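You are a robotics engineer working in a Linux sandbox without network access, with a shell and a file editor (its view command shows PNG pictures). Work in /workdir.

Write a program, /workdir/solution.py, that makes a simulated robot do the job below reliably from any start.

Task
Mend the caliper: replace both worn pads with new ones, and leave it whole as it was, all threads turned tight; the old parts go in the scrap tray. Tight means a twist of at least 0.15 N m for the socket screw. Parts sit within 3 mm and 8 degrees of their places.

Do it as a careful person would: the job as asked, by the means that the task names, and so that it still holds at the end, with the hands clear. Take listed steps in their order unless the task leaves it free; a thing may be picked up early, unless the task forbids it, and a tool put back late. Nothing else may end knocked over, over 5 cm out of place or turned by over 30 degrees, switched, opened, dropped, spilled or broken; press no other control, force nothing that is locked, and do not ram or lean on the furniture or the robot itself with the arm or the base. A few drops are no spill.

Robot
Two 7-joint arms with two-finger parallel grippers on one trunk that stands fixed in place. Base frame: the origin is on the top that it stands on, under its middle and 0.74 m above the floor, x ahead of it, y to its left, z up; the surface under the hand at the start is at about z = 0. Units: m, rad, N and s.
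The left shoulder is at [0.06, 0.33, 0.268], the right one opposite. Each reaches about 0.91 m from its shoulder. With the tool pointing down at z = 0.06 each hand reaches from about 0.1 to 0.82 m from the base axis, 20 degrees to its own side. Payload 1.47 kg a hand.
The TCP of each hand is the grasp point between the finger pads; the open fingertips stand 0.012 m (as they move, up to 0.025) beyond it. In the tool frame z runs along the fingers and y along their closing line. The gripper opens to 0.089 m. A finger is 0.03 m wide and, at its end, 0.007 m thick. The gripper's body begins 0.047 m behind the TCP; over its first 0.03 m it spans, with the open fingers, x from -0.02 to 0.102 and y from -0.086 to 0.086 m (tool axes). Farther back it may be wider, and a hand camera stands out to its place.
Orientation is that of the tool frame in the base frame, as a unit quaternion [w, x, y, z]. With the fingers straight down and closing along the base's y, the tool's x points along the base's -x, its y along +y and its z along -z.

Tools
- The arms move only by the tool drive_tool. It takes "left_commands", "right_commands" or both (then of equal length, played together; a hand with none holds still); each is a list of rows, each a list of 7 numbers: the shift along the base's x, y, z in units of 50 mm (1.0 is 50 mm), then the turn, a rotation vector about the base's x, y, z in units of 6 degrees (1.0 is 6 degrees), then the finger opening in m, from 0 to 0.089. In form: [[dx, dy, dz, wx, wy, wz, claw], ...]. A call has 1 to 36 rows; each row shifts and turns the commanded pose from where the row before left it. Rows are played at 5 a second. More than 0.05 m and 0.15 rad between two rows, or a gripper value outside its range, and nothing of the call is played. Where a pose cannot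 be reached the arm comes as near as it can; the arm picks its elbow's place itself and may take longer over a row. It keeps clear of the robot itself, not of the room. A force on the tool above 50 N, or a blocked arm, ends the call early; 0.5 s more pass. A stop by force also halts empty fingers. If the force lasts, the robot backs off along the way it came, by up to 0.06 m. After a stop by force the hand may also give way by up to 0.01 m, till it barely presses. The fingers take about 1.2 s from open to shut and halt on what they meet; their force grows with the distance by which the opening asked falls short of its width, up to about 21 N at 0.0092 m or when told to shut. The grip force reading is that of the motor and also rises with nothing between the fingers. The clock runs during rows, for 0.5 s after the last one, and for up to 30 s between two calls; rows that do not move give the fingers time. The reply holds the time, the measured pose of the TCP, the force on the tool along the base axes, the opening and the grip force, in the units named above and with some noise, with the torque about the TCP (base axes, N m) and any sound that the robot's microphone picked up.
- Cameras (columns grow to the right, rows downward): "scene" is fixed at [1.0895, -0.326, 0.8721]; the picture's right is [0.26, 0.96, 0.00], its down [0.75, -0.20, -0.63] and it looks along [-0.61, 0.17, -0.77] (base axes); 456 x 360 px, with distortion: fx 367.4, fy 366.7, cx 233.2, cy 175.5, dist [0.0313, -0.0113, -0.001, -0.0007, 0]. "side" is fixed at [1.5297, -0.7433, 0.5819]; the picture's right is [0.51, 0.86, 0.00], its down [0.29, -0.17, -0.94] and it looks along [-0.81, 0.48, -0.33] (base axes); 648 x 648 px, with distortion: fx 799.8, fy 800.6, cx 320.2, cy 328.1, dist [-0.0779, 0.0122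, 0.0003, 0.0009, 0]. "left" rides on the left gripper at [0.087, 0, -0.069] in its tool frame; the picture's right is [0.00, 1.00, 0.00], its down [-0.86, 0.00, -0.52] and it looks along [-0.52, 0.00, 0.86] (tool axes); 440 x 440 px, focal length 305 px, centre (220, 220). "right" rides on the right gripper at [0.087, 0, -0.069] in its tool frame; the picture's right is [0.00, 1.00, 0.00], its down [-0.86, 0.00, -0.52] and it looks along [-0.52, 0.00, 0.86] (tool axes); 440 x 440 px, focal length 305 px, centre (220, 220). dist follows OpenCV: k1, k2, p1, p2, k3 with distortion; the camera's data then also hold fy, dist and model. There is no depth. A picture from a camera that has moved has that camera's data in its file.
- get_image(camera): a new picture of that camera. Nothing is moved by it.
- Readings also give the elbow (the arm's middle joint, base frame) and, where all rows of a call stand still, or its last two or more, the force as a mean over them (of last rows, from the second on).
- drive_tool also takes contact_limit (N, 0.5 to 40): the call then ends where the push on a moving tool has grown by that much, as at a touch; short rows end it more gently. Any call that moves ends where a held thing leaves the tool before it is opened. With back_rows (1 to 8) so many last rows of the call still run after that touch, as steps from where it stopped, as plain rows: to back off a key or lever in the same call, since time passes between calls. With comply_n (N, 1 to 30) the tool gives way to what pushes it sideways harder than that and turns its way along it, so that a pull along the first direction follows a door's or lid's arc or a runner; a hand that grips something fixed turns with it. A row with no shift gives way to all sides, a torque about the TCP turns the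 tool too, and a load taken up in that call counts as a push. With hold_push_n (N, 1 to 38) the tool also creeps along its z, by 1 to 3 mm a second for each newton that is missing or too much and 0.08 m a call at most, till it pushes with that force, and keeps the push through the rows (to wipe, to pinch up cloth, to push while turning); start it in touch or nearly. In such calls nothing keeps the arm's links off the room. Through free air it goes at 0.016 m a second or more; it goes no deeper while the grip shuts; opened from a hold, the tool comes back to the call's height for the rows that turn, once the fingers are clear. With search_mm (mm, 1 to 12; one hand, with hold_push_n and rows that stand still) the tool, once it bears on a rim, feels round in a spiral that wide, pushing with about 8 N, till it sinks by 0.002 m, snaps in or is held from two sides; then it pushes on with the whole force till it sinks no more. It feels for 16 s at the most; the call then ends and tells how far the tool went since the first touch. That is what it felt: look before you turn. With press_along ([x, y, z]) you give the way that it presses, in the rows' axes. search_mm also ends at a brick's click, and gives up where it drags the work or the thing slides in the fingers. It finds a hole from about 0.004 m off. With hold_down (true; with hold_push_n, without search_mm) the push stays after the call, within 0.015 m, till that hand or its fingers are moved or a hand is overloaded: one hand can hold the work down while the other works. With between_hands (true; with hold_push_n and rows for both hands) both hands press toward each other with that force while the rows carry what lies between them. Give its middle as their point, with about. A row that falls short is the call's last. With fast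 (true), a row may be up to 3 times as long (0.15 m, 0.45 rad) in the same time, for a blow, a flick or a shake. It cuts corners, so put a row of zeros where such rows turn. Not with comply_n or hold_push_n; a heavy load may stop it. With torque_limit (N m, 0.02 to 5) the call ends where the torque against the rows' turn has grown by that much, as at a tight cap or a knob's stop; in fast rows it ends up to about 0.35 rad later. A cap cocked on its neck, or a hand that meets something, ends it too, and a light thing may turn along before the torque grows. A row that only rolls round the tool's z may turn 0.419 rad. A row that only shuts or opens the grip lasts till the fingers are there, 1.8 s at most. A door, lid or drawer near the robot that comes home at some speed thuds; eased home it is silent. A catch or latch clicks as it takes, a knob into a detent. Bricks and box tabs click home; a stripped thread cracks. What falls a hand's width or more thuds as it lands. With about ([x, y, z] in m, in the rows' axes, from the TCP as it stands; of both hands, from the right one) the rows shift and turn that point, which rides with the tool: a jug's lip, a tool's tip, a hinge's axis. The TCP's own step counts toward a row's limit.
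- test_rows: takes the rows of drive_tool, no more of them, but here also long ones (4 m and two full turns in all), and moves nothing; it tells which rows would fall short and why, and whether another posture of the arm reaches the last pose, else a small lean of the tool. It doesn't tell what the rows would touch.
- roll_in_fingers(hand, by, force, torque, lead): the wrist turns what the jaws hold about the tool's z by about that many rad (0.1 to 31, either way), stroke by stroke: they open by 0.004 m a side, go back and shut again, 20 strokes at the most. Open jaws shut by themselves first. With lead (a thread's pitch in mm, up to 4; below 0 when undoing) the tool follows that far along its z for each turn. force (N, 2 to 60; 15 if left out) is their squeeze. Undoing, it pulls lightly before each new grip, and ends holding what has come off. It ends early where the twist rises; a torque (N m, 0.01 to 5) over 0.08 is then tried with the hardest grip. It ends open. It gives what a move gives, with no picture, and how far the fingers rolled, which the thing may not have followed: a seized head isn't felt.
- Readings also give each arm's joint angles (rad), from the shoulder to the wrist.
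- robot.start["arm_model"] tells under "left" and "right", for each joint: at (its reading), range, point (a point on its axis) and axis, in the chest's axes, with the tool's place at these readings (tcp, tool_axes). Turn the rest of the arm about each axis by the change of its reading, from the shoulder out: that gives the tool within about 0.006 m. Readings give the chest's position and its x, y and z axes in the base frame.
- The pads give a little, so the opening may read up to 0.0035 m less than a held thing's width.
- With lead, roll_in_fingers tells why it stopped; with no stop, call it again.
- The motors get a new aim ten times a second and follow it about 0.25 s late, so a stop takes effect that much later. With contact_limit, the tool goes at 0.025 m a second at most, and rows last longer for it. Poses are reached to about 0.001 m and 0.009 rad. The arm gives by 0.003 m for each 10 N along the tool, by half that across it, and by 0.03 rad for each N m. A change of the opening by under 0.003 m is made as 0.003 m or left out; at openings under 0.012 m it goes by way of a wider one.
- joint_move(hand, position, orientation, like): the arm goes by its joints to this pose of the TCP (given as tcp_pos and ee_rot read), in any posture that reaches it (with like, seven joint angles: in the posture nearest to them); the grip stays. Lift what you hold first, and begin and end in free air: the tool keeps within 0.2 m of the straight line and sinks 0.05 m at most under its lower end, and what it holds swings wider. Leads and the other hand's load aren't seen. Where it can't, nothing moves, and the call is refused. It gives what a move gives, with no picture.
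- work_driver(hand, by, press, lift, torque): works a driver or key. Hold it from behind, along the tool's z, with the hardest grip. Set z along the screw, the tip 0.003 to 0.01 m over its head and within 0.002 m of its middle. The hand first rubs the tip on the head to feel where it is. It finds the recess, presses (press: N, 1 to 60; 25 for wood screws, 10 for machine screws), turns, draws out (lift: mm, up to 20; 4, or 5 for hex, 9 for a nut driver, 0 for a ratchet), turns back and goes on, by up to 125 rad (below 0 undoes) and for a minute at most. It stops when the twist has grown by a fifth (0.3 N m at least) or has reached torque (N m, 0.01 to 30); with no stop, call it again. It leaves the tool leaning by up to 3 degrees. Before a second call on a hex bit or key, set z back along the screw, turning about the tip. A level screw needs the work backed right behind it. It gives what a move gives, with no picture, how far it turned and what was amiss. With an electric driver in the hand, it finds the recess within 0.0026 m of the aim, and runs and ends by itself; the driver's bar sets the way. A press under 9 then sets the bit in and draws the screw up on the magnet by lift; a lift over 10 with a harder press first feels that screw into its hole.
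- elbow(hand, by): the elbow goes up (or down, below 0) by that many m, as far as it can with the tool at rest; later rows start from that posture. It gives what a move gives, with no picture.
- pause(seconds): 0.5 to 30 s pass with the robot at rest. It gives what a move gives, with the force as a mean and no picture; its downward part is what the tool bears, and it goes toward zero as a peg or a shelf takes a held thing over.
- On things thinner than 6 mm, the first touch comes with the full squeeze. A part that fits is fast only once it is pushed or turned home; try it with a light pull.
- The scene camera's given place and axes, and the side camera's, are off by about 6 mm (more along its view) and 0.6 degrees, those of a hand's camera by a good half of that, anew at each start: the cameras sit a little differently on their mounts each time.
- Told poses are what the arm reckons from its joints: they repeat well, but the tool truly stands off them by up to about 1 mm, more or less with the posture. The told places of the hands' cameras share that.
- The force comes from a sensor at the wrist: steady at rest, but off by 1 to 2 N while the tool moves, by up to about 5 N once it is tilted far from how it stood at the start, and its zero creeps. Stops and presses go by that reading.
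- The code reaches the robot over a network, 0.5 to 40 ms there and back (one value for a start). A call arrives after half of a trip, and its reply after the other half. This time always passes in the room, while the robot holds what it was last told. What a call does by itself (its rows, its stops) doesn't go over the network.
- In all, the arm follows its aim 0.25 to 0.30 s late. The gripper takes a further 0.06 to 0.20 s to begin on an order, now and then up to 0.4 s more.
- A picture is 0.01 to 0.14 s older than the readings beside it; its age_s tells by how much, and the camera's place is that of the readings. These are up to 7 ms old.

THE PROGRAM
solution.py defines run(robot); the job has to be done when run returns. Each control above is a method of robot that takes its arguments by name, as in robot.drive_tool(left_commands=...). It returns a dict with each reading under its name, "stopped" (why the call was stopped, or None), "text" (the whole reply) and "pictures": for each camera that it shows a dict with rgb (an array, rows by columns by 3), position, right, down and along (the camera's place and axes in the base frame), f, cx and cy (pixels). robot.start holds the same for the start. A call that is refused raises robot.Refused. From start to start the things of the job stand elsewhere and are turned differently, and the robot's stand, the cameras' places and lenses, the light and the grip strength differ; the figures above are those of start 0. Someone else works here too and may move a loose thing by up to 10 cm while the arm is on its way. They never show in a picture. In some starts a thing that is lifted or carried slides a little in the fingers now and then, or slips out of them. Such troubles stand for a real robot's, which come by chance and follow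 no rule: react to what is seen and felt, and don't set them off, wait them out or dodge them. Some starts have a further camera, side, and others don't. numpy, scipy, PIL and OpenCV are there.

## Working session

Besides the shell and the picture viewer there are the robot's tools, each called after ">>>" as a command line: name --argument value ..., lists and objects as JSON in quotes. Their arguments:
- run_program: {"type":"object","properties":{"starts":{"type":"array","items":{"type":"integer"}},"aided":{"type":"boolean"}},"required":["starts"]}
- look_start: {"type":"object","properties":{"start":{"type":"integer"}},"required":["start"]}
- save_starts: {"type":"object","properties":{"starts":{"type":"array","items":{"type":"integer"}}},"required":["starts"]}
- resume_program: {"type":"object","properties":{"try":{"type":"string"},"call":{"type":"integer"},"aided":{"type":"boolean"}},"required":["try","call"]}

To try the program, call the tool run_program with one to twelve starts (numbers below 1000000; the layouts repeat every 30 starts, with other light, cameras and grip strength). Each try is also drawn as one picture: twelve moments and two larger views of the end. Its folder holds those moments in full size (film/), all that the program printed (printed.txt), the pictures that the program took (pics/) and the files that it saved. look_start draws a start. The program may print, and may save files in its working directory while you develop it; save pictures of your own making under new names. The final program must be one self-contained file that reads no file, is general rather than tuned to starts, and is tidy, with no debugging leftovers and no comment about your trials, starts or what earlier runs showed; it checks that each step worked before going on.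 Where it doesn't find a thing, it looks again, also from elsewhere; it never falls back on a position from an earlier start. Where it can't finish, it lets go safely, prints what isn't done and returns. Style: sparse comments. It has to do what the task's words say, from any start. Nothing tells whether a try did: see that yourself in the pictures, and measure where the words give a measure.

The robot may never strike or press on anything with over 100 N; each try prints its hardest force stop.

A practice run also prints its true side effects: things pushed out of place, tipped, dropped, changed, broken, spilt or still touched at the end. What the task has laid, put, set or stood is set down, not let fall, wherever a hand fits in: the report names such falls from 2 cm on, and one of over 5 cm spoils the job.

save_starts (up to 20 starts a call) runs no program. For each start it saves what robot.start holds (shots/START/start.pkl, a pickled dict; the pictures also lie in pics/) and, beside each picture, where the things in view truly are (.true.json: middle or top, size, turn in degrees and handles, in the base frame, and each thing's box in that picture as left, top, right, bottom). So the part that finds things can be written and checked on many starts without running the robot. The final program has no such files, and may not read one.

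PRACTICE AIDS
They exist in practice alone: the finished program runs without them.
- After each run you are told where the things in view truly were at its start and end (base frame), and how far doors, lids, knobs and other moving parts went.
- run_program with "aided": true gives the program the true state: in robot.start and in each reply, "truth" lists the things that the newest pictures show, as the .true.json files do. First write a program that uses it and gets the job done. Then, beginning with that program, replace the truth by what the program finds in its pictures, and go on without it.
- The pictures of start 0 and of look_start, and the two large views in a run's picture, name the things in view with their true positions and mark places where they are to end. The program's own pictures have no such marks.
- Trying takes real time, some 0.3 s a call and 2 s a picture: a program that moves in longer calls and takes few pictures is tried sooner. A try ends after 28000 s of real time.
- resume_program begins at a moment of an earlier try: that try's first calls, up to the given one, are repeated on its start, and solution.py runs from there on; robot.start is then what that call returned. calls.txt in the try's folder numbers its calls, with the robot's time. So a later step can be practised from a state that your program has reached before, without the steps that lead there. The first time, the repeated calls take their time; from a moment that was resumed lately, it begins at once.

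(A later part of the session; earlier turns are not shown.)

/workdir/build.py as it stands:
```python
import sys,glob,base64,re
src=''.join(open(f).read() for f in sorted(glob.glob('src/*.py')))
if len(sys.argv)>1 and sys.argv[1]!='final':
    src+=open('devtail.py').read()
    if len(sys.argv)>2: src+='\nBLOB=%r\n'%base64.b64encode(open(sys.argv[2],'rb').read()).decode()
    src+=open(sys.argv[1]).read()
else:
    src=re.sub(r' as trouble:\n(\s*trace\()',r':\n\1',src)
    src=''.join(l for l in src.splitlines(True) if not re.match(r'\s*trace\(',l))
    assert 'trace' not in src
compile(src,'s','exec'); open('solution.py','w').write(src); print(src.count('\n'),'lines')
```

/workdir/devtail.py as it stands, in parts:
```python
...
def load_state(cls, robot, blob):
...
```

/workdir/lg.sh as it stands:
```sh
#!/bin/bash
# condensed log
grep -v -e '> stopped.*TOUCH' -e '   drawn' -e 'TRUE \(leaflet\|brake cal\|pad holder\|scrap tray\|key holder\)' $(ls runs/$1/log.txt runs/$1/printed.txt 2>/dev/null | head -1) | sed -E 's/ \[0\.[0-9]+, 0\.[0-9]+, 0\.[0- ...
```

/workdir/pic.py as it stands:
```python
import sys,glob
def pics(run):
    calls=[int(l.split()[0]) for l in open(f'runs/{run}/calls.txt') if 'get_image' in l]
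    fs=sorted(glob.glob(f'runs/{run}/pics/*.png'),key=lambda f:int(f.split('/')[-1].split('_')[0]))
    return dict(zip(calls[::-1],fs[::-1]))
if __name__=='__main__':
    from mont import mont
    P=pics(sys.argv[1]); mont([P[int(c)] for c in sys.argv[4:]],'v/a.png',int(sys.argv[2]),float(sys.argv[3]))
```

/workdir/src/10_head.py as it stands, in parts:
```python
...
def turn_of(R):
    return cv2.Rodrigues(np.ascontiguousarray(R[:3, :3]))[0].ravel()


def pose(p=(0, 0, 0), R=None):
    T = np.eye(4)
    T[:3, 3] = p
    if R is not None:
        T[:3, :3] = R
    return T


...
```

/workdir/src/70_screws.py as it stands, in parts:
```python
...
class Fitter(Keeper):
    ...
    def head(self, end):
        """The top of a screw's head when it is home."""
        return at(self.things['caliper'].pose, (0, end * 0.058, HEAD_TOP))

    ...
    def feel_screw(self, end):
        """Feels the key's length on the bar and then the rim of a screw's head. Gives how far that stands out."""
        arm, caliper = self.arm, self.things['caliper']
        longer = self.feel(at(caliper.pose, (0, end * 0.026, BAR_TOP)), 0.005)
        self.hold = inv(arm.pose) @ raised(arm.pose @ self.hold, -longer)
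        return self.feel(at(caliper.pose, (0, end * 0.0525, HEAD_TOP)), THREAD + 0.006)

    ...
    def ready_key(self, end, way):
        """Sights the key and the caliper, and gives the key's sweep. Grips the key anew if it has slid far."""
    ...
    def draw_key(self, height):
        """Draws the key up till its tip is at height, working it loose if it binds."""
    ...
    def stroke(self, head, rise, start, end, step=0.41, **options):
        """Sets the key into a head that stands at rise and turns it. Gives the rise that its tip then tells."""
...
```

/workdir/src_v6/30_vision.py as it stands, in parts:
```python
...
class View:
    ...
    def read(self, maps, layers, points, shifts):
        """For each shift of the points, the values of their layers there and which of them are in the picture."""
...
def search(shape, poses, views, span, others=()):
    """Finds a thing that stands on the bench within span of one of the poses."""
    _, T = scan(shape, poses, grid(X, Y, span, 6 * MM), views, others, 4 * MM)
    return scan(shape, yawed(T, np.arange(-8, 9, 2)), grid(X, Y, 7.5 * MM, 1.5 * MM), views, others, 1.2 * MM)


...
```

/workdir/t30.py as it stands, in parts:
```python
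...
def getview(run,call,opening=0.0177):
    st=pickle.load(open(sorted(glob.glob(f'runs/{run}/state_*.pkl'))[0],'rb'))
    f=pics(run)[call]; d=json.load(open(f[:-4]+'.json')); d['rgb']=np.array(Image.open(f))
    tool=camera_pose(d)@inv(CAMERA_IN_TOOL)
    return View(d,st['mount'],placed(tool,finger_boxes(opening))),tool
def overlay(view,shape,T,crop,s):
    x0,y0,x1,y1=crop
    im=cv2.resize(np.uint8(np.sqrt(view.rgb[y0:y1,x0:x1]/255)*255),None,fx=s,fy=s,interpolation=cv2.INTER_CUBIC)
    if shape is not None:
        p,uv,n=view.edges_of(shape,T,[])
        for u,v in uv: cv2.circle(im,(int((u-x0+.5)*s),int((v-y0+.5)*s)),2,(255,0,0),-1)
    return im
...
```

>>> resume_program --try "046_start167" --call 162

```text
start 167: the program ran to its end; ended at 325 s after 10 calls; force stops 0; side effects: cal key is still touched; picture: runs/048_start167/film.png
truly, at the start (base frame, m): new brake pad middle [0.261, -0.02, 0.04], turned 32.0 degrees; pad spring middle [0.512, 0.195, 0.099], turned 45.0 degrees; new brake pad middle [0.235, 0.022, 0.04], turned 32.0 degrees; pad spring middle [0.478, 0.229, 0.099], turned 45.0 degrees; retaining bar middle [0.495, 0.212, 0.119], turned 45.0 degrees; socket screw middle [0.536, 0.171, 0.114], turned 45.0 degrees; socket screw middle [0.454, 0.253, 0.114], turned 45.0 degrees; worn pad middle [0.511, 0.196, 0.072], turned 45.0 degrees; worn pad middle [0.479, 0.228, 0.072], turned -135.0 degrees; scrap tray top [0.605, 0.467, 0.004], turned 46.0 degrees; leaflet middle [0.312, 0.539, 0.133], turned 60.0 degrees; brake caliper middle [0.495, 0.212, 0.072], turned 45.0 degrees; pad holder middle [0.249, 0.0, 0.013], turned 32.0 degrees; scrap tray middle [0.605, 0.467, 0.015], turned 46.0 degrees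; hex key middle [0.146, 0.091, 0.054], turned 136.0 degrees; key holder middle [0.17, 0.116, 0.018], turned 46.0 degrees
truly, at the end (base frame, m): new brake pad middle [0.261, -0.02, 0.04], turned 32.0 degrees; pad spring middle [0.512, 0.196, 0.099], turned 45.0 degrees; new brake pad middle [0.235, 0.022, 0.04], turned 32.0 degrees; pad spring middle [0.478, 0.229, 0.099], turned 45.0 degrees; retaining bar middle [0.495, 0.212, 0.119], turned 45.0 degrees; socket screw middle [0.536, 0.171, 0.122], turned 64.0 degrees; socket screw middle [0.454, 0.254, 0.122], turned -42.0 degrees; worn pad middle [0.511, 0.197, 0.072], turned 45.0 degrees; worn pad middle [0.479, 0.228, 0.072], turned -135.0 degrees; scrap tray top [0.605, 0.467, 0.004], turned 46.0 degrees; hex key middle [0.47, 0.24, 0.175], turned -41.0 degrees; brake caliper middle [0.495, 0.212, 0.072], turned 45.0 degrees; scrap tray middle [0.605, 0.467, 0.015], turned 46.0 degrees; leaflet middle [0.312, 0.539, 0.133], turned 60.0 degrees; key holder middle [0.171, 0.115, 0.018], turned 47.0 degrees; pad holder middle [0.249, 0.0, 0.013], turned 32.0 degrees
317.8 [0.4542, 0.254, 0.222] 0.0176 [-1.3, -1.8, 3.0] [-0.11, 0.09, -0.01] 27.7 stopped in row 7 (left hand): the held thing left the tool; the commanded pose is now the  []
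318.6 [0.454, 0.2541, 0.222] 0.0176 [-1.6, -1.9, 4.4] [0.0, 0.17, -0.02] 28.0  []
319.4 [0.4542, 0.2541, 0.2219] 0.0176 [-1.4, -1.3, 4.6] [-0.09, 0.23, -0.01] 27.8  []
320.2 [0.4543, 0.2544, 0.2219] 0.0176 [-3.3, -1.6, 5.1] [-0.02, 0.2, -0.01] 28.0  []
320.9 [0.4541, 0.2542, 0.222] 0.0176 [-2.6, -2.5, 3.0] [0.04, 0.19, -0.01] 27.8  []
321.7 [0.4544, 0.2542, 0.222] 0.0176 [-2.5, -1.1, 5.1] [-0.04, 0.26, -0.02] 27.8  []
322.5 [0.4543, 0.2544, 0.222] 0.0176 [-2.0, -1.2, 4.8] [0.04, 0.17, -0.02] 27.6  []
323.2 [0.4541, 0.2543, 0.222] 0.0176 [-1.6, -1.4, 5.2] [0.06, 0.16, -0.02] 27.4  []
324.0 [0.4545, 0.2546, 0.222] 0.0176 [-2.8, -0.9, 4.6] [-0.05, 0.23, -0.02] 28.4  []
324.8 [0.4538, 0.2545, 0.222] 0.0176 [-3.0, -1.6, 3.7] [0.02, 0.17, -0.02] 27.9  []
```

```bash
cd /workdir && cat > solution.py <<'E'
def run(robot):
    def show(r):
        t = robot.get_image(camera='left')['truth']
        print(r['t'], r['left_tcp_pos'], r['left_opening'], r['left_wrist_force'], r['left_moment'], (r['stopped'] or '')[:60], [(x['centre'], x['yaw']) for x in t if x['name'] == 'hex key' or x['name'] == 'socket screw' and x['centre'][0] < .5])
    o = dict(hold_push_n=5, press_along=[0, 0, -1])
    show(robot.drive_tool(left_commands=[[0] * 7] * 1))
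    show(robot.drive_tool(left_commands=[[0] * 7] * 3, **o))
    for k in range(8): show(robot.drive_tool(left_commands=[[0, 0, 0, 0, 0, 3.846, 0]], **o))
E
```

```text
(no output)
```

>>> resume_program --try "046_start167" --call 162 --aided true

```text
start 167: the program ran to its end; ended at 324 s after 20 calls; force stops 0; side effects: cal key is still touched; picture: runs/049_start167/film.png
truly, at the start (base frame, m): new brake pad middle [0.261, -0.02, 0.04], turned 32.0 degrees; pad spring middle [0.512, 0.195, 0.099], turned 45.0 degrees; new brake pad middle [0.235, 0.022, 0.04], turned 32.0 degrees; pad spring middle [0.478, 0.229, 0.099], turned 45.0 degrees; retaining bar middle [0.495, 0.212, 0.119], turned 45.0 degrees; socket screw middle [0.536, 0.171, 0.114], turned 45.0 degrees; socket screw middle [0.454, 0.253, 0.114], turned 45.0 degrees; worn pad middle [0.511, 0.196, 0.072], turned 45.0 degrees; worn pad middle [0.479, 0.228, 0.072], turned -135.0 degrees; scrap tray top [0.605, 0.467, 0.004], turned 46.0 degrees; leaflet middle [0.312, 0.539, 0.133], turned 60.0 degrees; brake caliper middle [0.495, 0.212, 0.072], turned 45.0 degrees; pad holder middle [0.249, 0.0, 0.013], turned 32.0 degrees; scrap tray middle [0.605, 0.467, 0.015], turned 46.0 degrees; hex key middle [0.146, 0.091, 0.054], turned 136.0 degrees; key holder middle [0.17, 0.116, 0.018], turned 46.0 degrees
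truly, at the end (base frame, m): new brake pad middle [0.261, -0.02, 0.04], turned 32.0 degrees; pad spring middle [0.512, 0.195, 0.099], turned 45.0 degrees; new brake pad middle [0.235, 0.022, 0.04], turned 32.0 degrees; pad spring middle [0.478, 0.229, 0.099], turned 45.0 degrees; retaining bar middle [0.495, 0.212, 0.119], turned 45.0 degrees; socket screw middle [0.536, 0.171, 0.122], turned 65.0 degrees; socket screw middle [0.454, 0.253, 0.122], turned -101.0 degrees; worn pad middle [0.511, 0.196, 0.072], turned 45.0 degrees; worn pad middle [0.479, 0.228, 0.072], turned -135.0 degrees; scrap tray top [0.605, 0.467, 0.004], turned 46.0 degrees; hex key middle [0.454, 0.253, 0.179], turned -155.0 degrees; brake caliper middle [0.495, 0.212, 0.072], turned 45.0 degrees; scrap tray middle [0.605, 0.467, 0.015], turned 46.0 degrees; leaflet middle [0.312, 0.539, 0.133], turned 60.0 degrees; key holder middle [0.171, 0.115, 0.018], turned 47.0 degrees; pad holder middle [0.249, 0.0, 0.013], turned 32.0 degrees
316.0 [0.4534, 0.2526, 0.2268] 0.0176 [-0.3, -0.4, -0.1] [0.06, -0.05, -0.01]  [([0.454, 0.253, 0.122], 80.0), ([0.454, 0.253, 0.186], 20.0)]
317.2 [0.4533, 0.2529, 0.2204] 0.0176 [0.2, -0.6, -0.2] [0.1, 0.02, -0.01]  [([0.454, 0.253, 0.122], 80.0), ([0.454, 0.253, 0.18], 20.0)]
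318.0 [0.4538, 0.2525, 0.2195] 0.0176 [0.1, -0.4, 1.5] [0.15, 0.0, -0.01]  [([0.454, 0.253, 0.122], 97.0), ([0.454, 0.253, 0.179], 43.0)]
318.8 [0.454, 0.2524, 0.2195] 0.0176 [-0.8, -0.1, 4.7] [0.12, 0.06, -0.01]  [([0.454, 0.253, 0.122], 120.0), ([0.454, 0.253, 0.179], 66.0)]
319.5 [0.4539, 0.2524, 0.2195] 0.0176 [0.2, 0.0, 4.1] [0.07, -0.04, -0.01]  [([0.454, 0.253, 0.122], 144.0), ([0.454, 0.253, 0.179], 89.0)]
320.4 [0.454, 0.2528, 0.2195] 0.0176 [0.2, 0.6, 3.2] [0.15, -0.03, 0.0]  [([0.454, 0.253, 0.122], 167.0), ([0.454, 0.253, 0.179], 113.0)]
321.2 [0.4539, 0.2522, 0.2195] 0.0176 [-0.1, 0.1, 4.0] [0.16, -0.05, -0.01]  [([0.454, 0.253, 0.122], -170.0), ([0.454, 0.253, 0.179], 135.0)]
322.0 [0.4541, 0.2529, 0.2195] 0.0176 [-1.1, -0.5, 6.4] [0.02, 0.17, -0.01]  [([0.454, 0.253, 0.122], -147.0), ([0.454, 0.253, 0.179], 159.0)]
323.0 [0.454, 0.2524, 0.2195] 0.0176 [-0.8, 0.0, 4.3] [0.07, 0.11, -0.01]  [([0.454, 0.253, 0.122], -124.0), ([0.454, 0.253, 0.179], -178.0)]
323.8 [0.4537, 0.2524, 0.2195] 0.0176 [0.0, -0.7, 4.2] [0.12, -0.04, -0.01]  [([0.454, 0.253, 0.122], -101.0), ([0.454, 0.253, 0.179], -155.0)]
```

```bash
cd /workdir && cat > t37.py <<'E'
import glob,re
for f in sorted(glob.glob('runs/0[34]*/log.txt')):
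    prev='';step=''
    for l in open(f):
        if '=====' in l: step=l.split('=====')[1].strip()
        if '] stroke' in l: prev='stroke rise '+re.findall(r'[-\d.]+',l.split('stroke')[1].split(']')[0])[2]
        if 'gripped' in l: prev='gripped'
        if '] felt' in l: prev='felt'
        m=re.search(r'gauge (key|bar|spring .|new pad .|worn pad .) ([\d.]+) \[(.*)\]',l)
        if m:
            v=[float(x) for x in m[3].split()]
            if abs(v[2])>3.3 or abs(v[4])>45 or abs(v[0])>4: print(f[5:17],l.split(']')[0],step,'|',prev,'|',m[1],m[2],v[0],v[2],v[4])
            prev='gauge'
        if 'slipped' in l: print(f[5:17],l.split(']')[0],step,'|',prev,'| OUT')
E
python3 t37.py | grep -v -e '^03[3-9]' -e '^04[01]'; ls runs/046_start162/*.pkl | head -4
cat > e9.py <<'E'
def run(robot):
    job, tag = load_state(Job, robot, BLOB); arm = job.arm
    for rep in range(5):
        first, last = job.ready_key(-1, 1); rise = job.feel_screw(-1)
        for k in range(6):
            job.stroke(job.head(-1) + FUMBLES[rep + 1] * 0.6, THREAD, first, last)
        job.draw_key(HEAD_TOP + 0.023)
    job.ready_key(-1, 1)
E
python3 build.py e9.py $(ls runs/046_start162/*.pkl | sed -n 2p)
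```

```text
042_start155 [153 458s 1 undo screw 2 | stroke rise 11.6442 | key 0.8246 -6.8 -2.4 102.8
042_start155 [373 802s 9 fit new pad 2 | gripped | new pad 2 0.7304 1.9 -4.7 -44.7
042_start155 [484 978s 13 tighten screw 1 | stroke rise 11.8147 | key 0.7465 -2.6 -3.2 55.1
042_start155 [553 1076s 13 tighten screw 1 | gauge | key 0.7584 8.4 0.1 12.4
042_start155 [593 1116s 13 tighten screw 1 | gauge | key 0.7285 1.5 -4.4 6.9
042_start155 [769 1306s 13 tighten screw 1 | gauge | key 0.7891 5.9 0.4 21.3
042_start155 [931 1479s 13 tighten screw 1 | gauge | key 0.7188 -14.6 -5.9 211.5
042_start155 [934 1482s 13 tighten screw 1 | gauge | key 0.6897 15.6 2.4 -143.6
042_start155 [1007 1558s 13 tighten screw 1 | gauge | key 0.7582 8.5 0.0 9.8
042_start155 [1147 1704s 13 tighten screw 1 | gauge | key 0.7669 1.1 -9.6 17.4
042_start155 [1167 1731s 13 tighten screw 1 | gauge | key 0.7252 -5.8 -3.7 48.8
042_start155 [1184 1756s 13 tighten screw 1 | gripped | key 0.7719 -2.2 -11.5 70.2
042_start155 [1202 1808s 13 tighten screw 1 | gauge | key 0.8824 -7.0 -3.0 79.5
042_start155 [1315 2057s 15 put the key back | felt | key 0.791 -4.0 -1.0 49.2
042_start156 [218 420s 7 scrap worn pad 2 | gripped | worn pad 2 0.6476 3.3 -2.6 -78.7
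042_start159 [142 278s 2 put the key down | felt | key 0.8118 0.1 -7.3 4.7
042_start159 [155 298s 3 take off the bar | gripped | OUT
042_start159 [227 408s 6 scrap worn pad 1 | gripped | OUT
042_start159 [252 450s 6 scrap worn pad 1 | gripped | worn pad 1 0.7097 2.8 -4.9 -88.1
042_start159 [272 479s 7 scrap worn pad 2 | gripped | worn pad 2 0.6509 3.2 -4.9 -98.0
042_start159 [346 583s 11 fit spring 2 | gripped | OUT
042_start159 [481 832s 14 tighten screw 2 | stroke rise 8.1581 | key 0.6786 1.3 -10.0 -16.4
042_start160 [59 109s 0 undo screw 1 | stroke rise 8.4451 | key 0.7179 -0.8 -4.6 1.7
042_start160 [173 359s 1 undo screw 2 | stroke rise 13.5779 | key 0.7111 -0.7 -4.7 -2.3
042_start160 [208 419s 1 undo screw 2 | gripped | OUT
042_start160 [370 694s 6 scrap worn pad 1 | gripped | OUT
042_start160 [506 893s 13 tighten screw 1 | gripped | OUT
042_start160 [531 930s 13 tighten screw 1 | gripped | key 0.7597 1.3 7.0 -89.0
042_start161 [77 136s 0 undo screw 1 | stroke rise 4.5031 | key 0.7671 1.0 -3.5 -4.6
042_start161 [95 172s 0 undo screw 1 | stroke rise 9.2155 | key 0.7763 0.9 -5.9 -12.0
042_start161 [117 222s 0 undo screw 1 | stroke rise 7.1178 | OUT
042_start161 [143 265s 0 undo screw 1 | gauge | key 0.7414 -4.8 0.1 64.7
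042_start161 [172 308s 0 undo screw 1 | felt | OUT
046_start162 [200 368s 6 scrap worn pad 1 | gripped | worn pad 1 0.7576 8.1 -8.7 -206.5
046_start162 [217 395s 7 scrap worn pad 2 | gripped | worn pad 2 0.6818 5.7 -6.7 -146.3
046_start163 [108 221s 1 undo screw 2 | stroke rise 7.2548 | key 0.699 2.4 -4.0 -27.4
046_start163 [131 280s 1 undo screw 2 | stroke rise 8.418 | OUT
046_start165 [157 309s 3 take off the bar | gripped | OUT
046_start165 [399 704s 13 tighten screw 1 | stroke rise 3.7288 | key 0.8174 1.3 -9.9 -10.2
046_start165 [415 732s 13 tighten screw 1 | stroke rise -0.1575 | key 0.7692 0.4 -7.3 -3.0
046_start165 [417 737s 13 tighten screw 1 | gauge | key 0.75 -7.2 -6.9 6.0
046_start165 [426 746s 13 tighten screw 1 | gauge | key 0.8362 6.5 -0.1 -0.5
046_start165 [496 888s 14 tighten screw 2 | stroke rise 1.9665 | key 0.7652 0.6 -8.1 -2.7
046_start165 [504 904s 15 put the key back | felt | key 0.8034 -1.5 -5.0 21.4
046_start167 [39 56s 0 undo screw 1 | gripped | key 0.7573 1.0 -7.1 -5.8
046_start167 [55 89s 0 undo screw 1 | stroke rise 6.3013 | key 0.7297 1.5 -5.5 -13.3
046_start167 [163 318s 1 undo screw 2 | stroke rise 7.4322 | OUT
046_start167 [209 398s 1 undo screw 2 | gripped | key 0.6369 -0.9 4.7 74.9
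046_start167 [244 459s 1 undo screw 2 | gripped | key 0.6861 0.4 0.1 58.5
046_start167 [246 463s 1 undo screw 2 | gauge | key 0.7606 -0.3 -7.4 8.1
046_start167 [266 491s 1 undo screw 2 | gripped | OUT
runs/046_start162/state_022.pkl
runs/046_start162/state_089.pkl
runs/046_start162/state_138.pkl
runs/046_start162/state_146.pkl
1948 lines
```

>>> resume_program --try "046_start162" --call 89

```text
start 162: the program ran to its end; ended at 526 s after 156 calls; force stops 0; side effects: cal key is still touched; picture: runs/050_start162/film.png
truly, at the start (base frame, m): new brake pad middle [0.772, -0.414, 0.04], turned 118.0 degrees; pad spring middle [0.512, -0.195, 0.099], turned 135.0 degrees; new brake pad middle [0.729, -0.438, 0.04], turned 118.0 degrees; pad spring middle [0.478, -0.229, 0.099], turned 135.0 degrees; retaining bar middle [0.495, -0.212, 0.119], turned 135.0 degrees; socket screw middle [0.536, -0.171, 0.114], turned 135.0 degrees; socket screw middle [0.454, -0.253, 0.114], turned 135.0 degrees; worn pad middle [0.511, -0.196, 0.072], turned 135.0 degrees; worn pad middle [0.479, -0.228, 0.072], turned -45.0 degrees; scrap tray top [0.166, -0.051, 0.004], turned 138.0 degrees; leaflet middle [0.353, -0.497, 0.133], turned 135.0 degrees; hex key middle [0.607, -0.529, 0.054], turned -165.0 degrees; key holder middle [0.598, -0.495, 0.018], turned 105.0 degrees; brake caliper middle [0.495, -0.212, 0.072], turned 135.0 degrees
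truly, at the end (base frame, m): new brake pad middle [0.772, -0.414, 0.04], turned 118.0 degrees; pad spring middle [0.512, -0.195, 0.099], turned 135.0 degrees; new brake pad middle [0.729, -0.438, 0.04], turned 118.0 degrees; pad spring middle [0.478, -0.229, 0.099], turned 135.0 degrees; retaining bar middle [0.495, -0.212, 0.119], turned 135.0 degrees; socket screw middle [0.536, -0.171, 0.122], turned 107.0 degrees; socket screw middle [0.454, -0.253, 0.114], turned 135.0 degrees; worn pad middle [0.511, -0.196, 0.072], turned 135.0 degrees; worn pad middle [0.479, -0.228, 0.072], turned -45.0 degrees; scrap tray top [0.166, -0.051, 0.004], turned 138.0 degrees; hex key middle [0.558, -0.205, 0.198], turned 47.0 degrees; brake caliper middle [0.495, -0.212, 0.072], turned 135.0 degrees; key holder middle [0.598, -0.495, 0.018], turned 105.0 degrees; pad holder middle [0.752, -0.425, 0.013], turned 118.0 degrees; leaflet middle [0.353, -0.497, 0.133], turned 135.0 degrees
```

```bash
cd /workdir && ./lg.sh 050_start162 130 | grep -v -e poised -e settle -e 'locate cal'
```

```text
[92 170s] gauge key 0.68 [ 0.2 -0.7 -0. -5.6 3.5 1.6] 0.0176
[94 174s] felt -0.0004 [-0.88 -0.3 2.78]
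[96 178s] felt 0.0081 [-0.6 -0.37 3.13]
[99 184s] stroke [ 0.5193 -0.1218 7.5258] [-1.7 -0.3 5.2] [-0.05 0.03 -0.01] [ 0.234 -2.62 ] None
[102 193s] stroke [ 0.4715 -0.1831 7.6279] [-1.1 0. 5.2] [-0.06 -0.07 -0.01] [ 0.274 -2.623] None
[105 202s] stroke [0.5996 0.3691 7.5263] [-0.1 -0.1 3.2] [ 0.05 -0.08 0.01] [ 0.297 -2.618] None
[108 211s] stroke [0.5932 0.3321 7.3267] [-1.5 -0.4 5.3] [-0.03 0.11 0.01] [ 0.312 -2.618] None
[111 219s] stroke [0.6751 0.4444 7.4272] [-1.6 0. 3.8] [0. 0.08 0. ] [ 0.321 -2.606] None
[114 228s] stroke [0.3612 0.4718 7.2281] [-1.9 -0.4 5.6] [-0.06 0.13 0. ] [ 0.33 -2.608] None
[118 237s] gauge key 0.66 [ 0.8 -0.3 -0.3 -3.4 -3.6 -0.7] 0.0176
[120 242s] felt -0.0004 [-1.17 -0.08 3.12]
[122 246s] felt 0.0078 [-0.72 -0.12 3.19]
[127 254s] stroke [-0.173 0.3193 7.3328] [-2.4 -0.7 3.8] [-0.08 0.14 0. ] [ 0.316 -2.618] None
[132 264s] stroke [-0.6727 0.4205 7.2328] [-3.4 -0.8 5.4] [0.02 0.29 0. ] [ 0.328 -2.618] None
[135 273s] stroke [-0.5959 0.5026 7.1326] [-4.3 -0.2 5.9] [-0.05 0.36 0. ] [ 0.332 -2.613] None
[138 282s] stroke [ 2.6446 1.3932 11.9354] [0.6 0.5 5.2] [ 0.01 -0.07 0. ] [ 0.328 -2.615] None
[139 283s] BINDS True [-0.3 0.1 -0.7] [-0.01 -0.03 0. ] -0.0025
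[142 291s] stroke [-0.881 0.3798 7.0347] [-3.6 -0.1 4.2] [0.05 0.35 0. ] [ 0.333 -2.613] None
[145 300s] stroke [-0.4879 0.343 7.1333] [-5. -0.4 6.3] [-0.04 0.37 -0.01] [ 0.33 -2.616] None
[149 309s] gauge key 0.74 [ 1.4 -0.6 -0.7 -6.1 -12.6 0.4] 0.0176
[151 314s] felt -0.0004 [-0.84 -0.16 3.14]
[153 317s] felt 0.0078 [-1.08 -0.31 3.07]
[156 324s] stroke [0.7857 0.4942 7.3426] [-0.7 -0.1 5. ] [-0.04 0.1 0. ] [ 0.298 -2.618] None
[159 332s] stroke [0.5605 0.3724 7.4442] [-0.5 -0.1 4.7] [0.07 0.05 0. ] [ 0.314 -2.611] None
[160 333s] BINDS True [-0.2 0.2 -0.8] [ 0. -0.02 0. ] -0.0019
[163 342s] stroke [0.8929 0.6348 7.4436] [-0.4 0.5 4.5] [0.02 0.01 0. ] [ 0.323 -2.621] None
[164 343s] BINDS True [ 0.1 0.1 -0.8] [-0.01 0.02 0. ] -0.0017
[167 351s] stroke [0.7473 0.6011 7.34 ] [-0.2 0.2 4.8] [-0.1 0.14 0. ] [ 0.33 -2.615] None
[168 352s] BINDS True [-0.1 -0.1 -0.9] [0.02 0. 0.01] -0.0018
[171 361s] stroke [0.5008 0.4709 7.2421] [0.1 0.4 4.5] [ 0.03 -0.02 -0.01] [ 0.335 -2.615] None
[172 362s] BINDS True [ 0. 0.4 -0.6] [-0.04 0.02 -0.01] -0.0019
[175 370s] stroke [0.4706 0.5174 7.4434] [-0.7 -0.1 5. ] [-0.04 0.06 -0.01] [ 0.339 -2.609] None
[176 372s] BINDS True [-0.1 0.2 -0.8] [-0.01 0. 0. ] -0.0017
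[180 380s] gauge key 0.67 [ 1.4 -0.3 -0.7 -4. -11.8 -0.5] 0.0176
[182 385s] felt 0.0002 [-1.37 -0.29 3.17]
[184 389s] felt 0.008 [-0.54 -0.27 3.08]
[185 390s] BINDS True [-0.2 -0.1 -0.8] [ 0.03 -0.02 0. ] -0.002
[188 396s] stroke [-0.3586 -0.4974 7.4547] [-2.3 -0.5 5.5] [-0.04 0.21 0. ] [ 0.321 -2.608] None
[189 397s] BINDS True [-0.1 0.1 -0.7] [ 0. 0.01 -0.01] -0.0017
[192 405s] stroke [ 0.0054 -0.3851 7.2564] [-1.6 -0.7 3.7] [-0.04 0.1 0. ] [ 0.33 -2.613] None
[195 414s] stroke [-0.1878 -0.1485 7.2574] [-1.7 -0.7 4.1] [-0.06 0.09 -0.01] [ 0.335 -2.608] None
[198 422s] stroke [-0.1742 -0.4744 7.2559] [-2.1 -0.8 5.3] [-0.11 0.18 -0.01] [ 0.339 -2.606] None
[202 432s] stroke [-0.4108 -0.1638 7.458 ] [-1.3 -0.9 3.8] [-0.09 0.14 -0.01] [ 0.342 -2.604] None
[203 433s] BINDS True [-0.2 0.1 -0.6] [ 0.01 -0.01 -0.02] -0.0017
[207 442s] stroke [-0.2586 -0.1974 6.9547] [-2.1 -1.2 4.2] [-0.17 0.15 -0.02] [ 0.339 -2.606] None
[211 452s] gauge key 0.66 [ 1.7 -0.4 -0.2 -3.4 -14.8 0. ] 0.0176
[211 452s] SLID
[213 456s] felt -0.0006 [-0.85 0.03 2.89]
[215 460s] felt 0.008 [-0.88 -0.27 3.19]
[216 461s] BINDS True [-0.1 0. -0.8] [ 0.01 -0.01 0. ] -0.0025
[220 468s] stroke [1.1636 0.1667 7.4673] [-0.8 0.5 4.9] [-0.03 0.07 -0.01] [ 0.295 -2.587] None
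[221 469s] BINDS True [ 0. 0.4 -0.6] [-0.05 0.01 0. ] -0.0024
[225 478s] stroke [0.994 0.2331 7.363 ] [-1.7 0.4 5.3] [-0.02 0.1 0. ] [ 0.312 -2.585] None
[228 487s] stroke [ 1.642 1.2823 12.2675] [0.1 1.2 4.9] [ 0.05 -0.05 -0.01] [ 0.309 -2.576] None
[229 488s] BINDS True [-0.2 0.2 -0.6] [-0.02 -0.02 -0.01] -0.0024
[232 496s] stroke [1.0636 0.2667 7.2673] [-0.6 0.8 3.4] [ 0.04 0.02 -0.01] [ 0.319 -2.583] None
[233 498s] BINDS True [-0.1 0.3 -0.9] [-0.02 0. -0.01] -0.0017
[236 506s] stroke [0.8751 0.6572 7.3637] [-2.1 0. 5.4] [ 0.03 0.22 -0.01] [ 0.325 -2.58 ] None
[241 516s] stroke [0.6804 0.3158 7.0719] [-0.3 1. 4.8] [ 0.07 0.02 -0.01] [ 0.328 -2.576] None
[245 526s] gauge key 0.6735 [ 0.9 0.1 -0.6 0.4 -7.5 -0.1] 0.0176
```

```bash
cd /workdir && cat > t38.py <<'E'
import glob,re,sys
for f in sorted(glob.glob('runs/%s*/log.txt'%sys.argv[1])):
    out=None
    for l in open(f):
        if '=====' in l:
            if out: print(f[14:17],' '.join(out)[:230])
            out=[l.split()[-3][:4]+l.split()[-1]] if 'screw' in l else None
        if out is None: continue
        if '] stroke' in l: out.append('%.1f'%float(re.findall(r'[-\d.]+',l.split('stroke')[1].split(']')[0])[2])+('!' if 'stopped' in l else ''))
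        if '] felt' in l: out.append('f%.1f'%(1000*float(l.split()[3])))
        if 'gripped' in l: out.append('G')
        if 'TROUBLE' in l: out.append('TR')
    if out: print(f[14:17],' '.join(out)[:230])
E
python3 t38.py 046; python3 t38.py 042_start15[5-9]
```

```text
162 undo1 G f-0.2 f0.4 0.3 1.3 2.4 3.3 4.3 5.2 6.3 7.0 6.9 6.8 f0.8 f7.9
162 undo2 f1.3 f0.6 0.8 1.6 2.7 3.6 4.8 5.8 6.7 7.0 7.0 f1.0 f7.9
162 tigh1 G f-0.4 f8.0 6.3 5.5 4.9 3.2 2.2 1.2 -0.1 -0.6! f-0.2 f0.2
162 tigh2 f0.4 f7.7 6.1 5.0 4.2 3.2 1.8 0.8 -0.2 -0.7! f-1.3 f0.6
163 undo1 G f4.2 f0.4 0.0 1.2 2.3 3.7 4.5 5.4 6.7 7.0 6.8 f-0.7 f7.8
163 undo2 f0.0 f0.4 -0.0 1.0 1.9 3.0 7.3 f-0.8 f5.1 4.3 5.5 6.3 6.5 8.4 TR TR TR TR TR TR
165 undo1 G f-0.0 f0.5 0.3 1.5 2.4 3.3 4.3 5.6 6.5 7.0 6.5 6.8 f-0.7 f8.0
165 undo2 f0.5 f0.3 0.4 1.6 2.4 3.5 4.7 5.7 6.6 6.9 7.1 6.9 7.0 f-0.2 f7.8
165 tigh1 G f-0.7 f7.8 6.4 5.3 4.3 3.3 5.8 4.9 3.7 f-0.4 f0.8 -0.2! G f-0.2 f0.6
165 tigh2 f-0.3 f7.8 6.2 5.3 4.0 3.1 1.9 1.0 -0.3 2.0! f-0.5 f0.4
166 undo1 G f-0.5 f1.0 0.7 1.8 2.4 3.5 4.6 5.7 6.6 7.3 7.2 7.0 f-0.1 f8.0
166 undo2 f-0.1 f0.7 0.8 2.0 3.1 3.9 8.1 f-0.1 f5.5 9.2 f0.1 f6.3 6.7 7.3 7.2 7.3 f0.1 f7.8
166 tigh1 G f0.4 f8.1 6.5 5.3 4.2 3.4 2.5 1.3 -0.1 -0.4! f0.2 f0.3
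166 tigh2 f-0.7 f7.7 6.3 5.0 4.0 3.2 2.0 0.9 -0.2 -0.4! f-0.0 f0.2
167 undo1 G f-0.8 f0.3 0.5 6.3 f-1.0 f2.5 2.7 3.7 4.8 5.9 6.8 7.4 7.3 7.3 f-0.1 f8.0
167 undo2 f0.1 f0.3 0.4 5.0 G f-0.3 f2.6 2.9 3.6 4.6 5.4 6.7 7.4 TR G G G TR TR TR TR TR TR
168 undo1 G f-0.3 f0.4 0.6 1.7 2.6 3.2 4.7 5.4 6.5 6.7 6.6 f-0.4 f8.1
168 undo2 f-0.0 f0.2 0.4 1.7 2.8 3.6 4.7 5.7 6.7 7.2 7.2 7.3 f0.1 f7.8
168 tigh1 G f-0.1 f7.7 6.5 5.3 4.4 3.5 2.1 1.3 0.1 -0.1! f-0.3 f0.4
168 tigh2 f-0.1 f8.0 6.3 5.0 4.4 3.0 2.3 1.2 0.0 -0.4! f-0.5 f0.4
155 undo1 G f0.1 f0.9 0.0 0.8 1.2 2.0 2.7 3.9 4.8 5.8 5.7 5.5 f0.2 f8.0
155 undo2 f-0.1 f0.4 0.3 0.4 1.1 1.3 1.9 2.4 4.8 5.5 6.1 6.7 11.6 G G TR G f1.0 f6.6 6.8 7.0 7.2 7.1 f0.1 f7.9
155 tigh1 G f-0.5 f7.7 6.3 11.7 f2.5 f6.9 5.1 11.8 TR G G G G G f1.8 f5.4 3.8 6.5 G f-0.1 f4.7 3.2 1.9 0.8 -0.1 -0.6! f-0.6 f0.4
155 tigh2 f0.3 f8.1 6.8 6.1 5.3 4.6 3.6 2.8 1.9 1.1 0.3 -0.1! f2.5 f0.4
156 undo1 G f0.6 f0.8 1.0 1.4 2.3 3.0 3.9 4.4 5.1 5.6 6.1 6.8 6.6 6.8 f-0.9 f8.2
156 undo2 f0.1 f0.5 0.8 1.7 2.6 3.4 4.5 5.7 6.5 6.9 6.7 6.6 f-0.6 f8.0
156 tigh1 G f-0.2 f8.0 6.4 5.4 4.5 3.7 2.4 1.6 0.4 -0.5! f0.7 f0.3
156 tigh2 f-0.0 f7.8 6.8 5.9 5.1 4.3 3.4 2.6 1.5 0.5 -0.2 -0.9! f-1.0 f0.5
157 undo1 G f0.2 f0.6 0.7 1.5 2.9 3.9 4.9 5.9 6.7 7.2 6.9 6.7 f0.4 f8.0
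157 undo2 f-0.1 f0.2 0.3 1.0 2.0 2.8 4.0 5.1 6.3 6.7 6.7 f-0.4 f7.7
157 tigh1 G f1.2 f8.9 8.5 7.5 7.4 10.1 11.7 f0.5 f7.9 6.1 4.8 4.2 3.1 1.9 1.1 -0.4 -0.8! f-0.7 f0.6
157 tigh2 f0.1 f7.8 6.4 5.1 4.5 3.5 2.4 1.2 0.1 -0.3! f-0.3 f0.5
159 undo1 G f-1.0 f0.3 0.5 1.6 2.3 3.5 4.6 5.7 6.3 6.9 6.8 6.8 f-1.5 f8.0
159 undo2 f0.9 f0.5 0.8 1.9 2.6 3.7 5.1 5.9 6.9 7.1 7.1 f-0.4 f7.9
159 tigh1 G f-0.9 f8.0 6.7 5.6 4.5 3.3 2.4 1.3 -0.1 -0.3! f0.2 f0.4
159 tigh2 f-0.0 f7.7 6.3 5.1 8.2 f-0.5 f4.9 3.2 2.2 1.2 0.0 -0.5! f-2.3 f0.5
```

```bash
cd /workdir && cat > t39.py <<'E'
import glob,re,numpy as np
for f in sorted(glob.glob('runs/0*/log.txt')):
    p=None
    for l in open(f):
        if 'FORCED DROP' in l: p=np.array([float(x) for x in l.split('[')[2].strip(']\n').split()]); n=l.split('DROP')[1].split('[')[0]
        if p is not None and '] hunt' in l:
            q=np.array([float(x) for x in l.split('[')[2].strip('] \n').split()]); print(f[5:17],n,'z%.2f'%p[2],'d%.3f'%np.linalg.norm((p-q)[:2]),'z%.3f'%q[2]); p=None
E
python3 t39.py; for r in 042_start159 042_start160 042_start161 046_start165 032_start125 032_start149; do grep -h -B3 'slipped' runs/$r/log.txt | grep -v TRUE | grep -e gripped -e slipped -e '<' | cut -c1-120; done
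```

```text
[154 297s] gripped 0.0241 [ 0.1  0.1 -0.   0.4  3.8  1.6] [-0.22 -0.32 -0.1 ]
[155 298s]   <drive_tool> stopped in row 7 (right hand): the held thing left the tool; the comma
[155 298s] TROUBLE the bar has slipped out of the fingers
[226 406s] gripped 0.0299 [-0.4 -0.1 -0.6  0.8  1.8 -4.3] [-0.14  0.13 -0.15]
[227 408s]   <drive_tool> stopped in row 6 (right hand): the held thing left the tool; the comma
[227 408s] TROUBLE the worn pad 1 has slipped out of the fingers
[344 580s] gripped 0.0357 [ 0.5  0.3  0.1  0.5  0.1 -4. ] [-0.21  0.01  0.26]
[346 583s]   <drive_tool> stopped in row 3 (right hand): the held thing left the tool; the comma
[346 583s] TROUBLE the spring 2 has slipped out of the fingers
[205 411s] gripped 0.0176 [-0.3  0.4 -0.1  0.6 -3.3 -3.5] [ 0.32 -0.05  0.81]
[208 419s]   <joint_move> stopped (right hand): the held thing left the tool; the commanded pose is now the measured one
[208 419s] TROUBLE the key has slipped out of the fingers
[368 688s]   <drive_tool> right hand out of reach, approached as far as the arm can: row 1 (row 1: the arm would meet th
[370 694s]   <drive_tool> right hand out of reach, approached as far as the arm can: row 5 (row 5: the arm would meet th
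[370 694s] TROUBLE the worn pad 1 has slipped out of the fingers
[504 890s] gripped 0.0176 [-0.2  0.3  0.6  0.5  0.   0.7] [ 0.47 -0.23  0.27]
[506 893s]   <drive_tool> heard: thud | stopped in row 3 (right hand): the held thing left the tool; the commanded pose 
[506 893s] TROUBLE the key has slipped out of the fingers
[117 222s]   <drive_tool> stopped in row 12 (right hand): the held thing left the tool; the comm
[117 222s] TROUBLE the key has slipped out of the fingers
[172 308s]   <drive_tool> stopped in row 11 (right hand): the held thing left the tool; the comm
[172 308s] TROUBLE the key has slipped out of the fingers
[156 307s] gripped 0.0239 [ 0.2  0.1 -0.1  0.8  0.   0.2] [ 0.57  0.04 -0.03]
[157 309s]   <drive_tool> stopped in row 7 (left hand): the held thing left the tool; the comman
[157 309s] TROUBLE the bar has slipped out of the fingersgrep: runs/032_start125/log.txt: No such file or directory
grep: runs/032_start149/log.txt: No such file or directory
```

```bash
cd /workdir && for r in 162 163 165 166 167 168; do grep -h -A12 'gripped 0.01' runs/046_start$r/log.txt | grep 'gauge key' | cut -c1-90 | sed "s/^/$r /"; done; cat > t34.py <<'E'
from t30 import *
import re
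ims=[]
for r in (162,163,165,166,168):
    run='046_start%d'%r; call=int(re.search(r'\[(\d+) \d+s\] gauge key',open(f'runs/{run}/log.txt').read())[1])
    v,tool=getview(run,call); tool=v.told@inv(pose((0.0882,0,-0.069),CAMERA_IN_TOOL[:3,:3]))
    g=min(GRIPS[KEY],key=lambda g:norm(turn_of(tool@inv(g.tool))[:2])+g.cost*1e-3 if (tool@inv(g.tool))[2,2]>.999 else 9)
    ims.append(overlay(v,KEY,tool@inv(g.tool),(175,180,265,420),4))
Image.fromarray(np.hstack(ims)).save('v/a.png')
E
python3 t34.py
```

```text
162 [35 46s] gauge key 0.7 [  1.2  -0.7   1.1  -4.7 -12.1   1.3] 0.0176
162 [331 552s] gauge key 0.6373 [-2.2 -0.4 -0.5 -0.2 25.8  2.9] 0.0176
163 [35 48s] gauge key 0.5882 [ 0.8  0.2 -0.4  1.9 -3.3 -0.6] 0.0176
165 [33 44s] gauge key 0.7624 [  1.6  -0.6   0.2  -2.8 -12.5   2.5] 0.0176
165 [364 618s] gauge key 0.7745 [ 0.9 -0.6  0.3 -2.2 -8.6  2.7] 0.0176
165 [443 770s] gauge key 0.7549 [ 0.5 -0.5 -0.3 -0.7 -3.9  2.4] 0.0176
165 [452 789s] gauge key 0.7941 [ 0.6 -0.4 -0.   0.1 -4.4  3.1] 0.0176
166 [36 53s] gauge key 0.7778 [ 1.  -0.2  0.1  2.6 -8.8  1. ] 0.018
166 [359 621s] gauge key 0.8108 [  2.3  -0.7   0.3  -5.9 -24.8  -0.3] 0.018
167 [39 56s] gauge key 0.7573 [ 1.  -0.1 -7.1  0.3 -5.8  1.2] 0.0179
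167 [137 252s] gauge key 0.7857 [  1.9   0.2  -0.3   5.8 -15.7   4. ] 0.0176
168 [37 53s] gauge key 0.7353 [ 1.1  0.  -0.2  0.5 -9.7  0.8] 0.0175
168 [340 580s] gauge key 0.7549 [ 0.8  0.3 -0.6  4.7 -6.5  1.8] 0.0175
```

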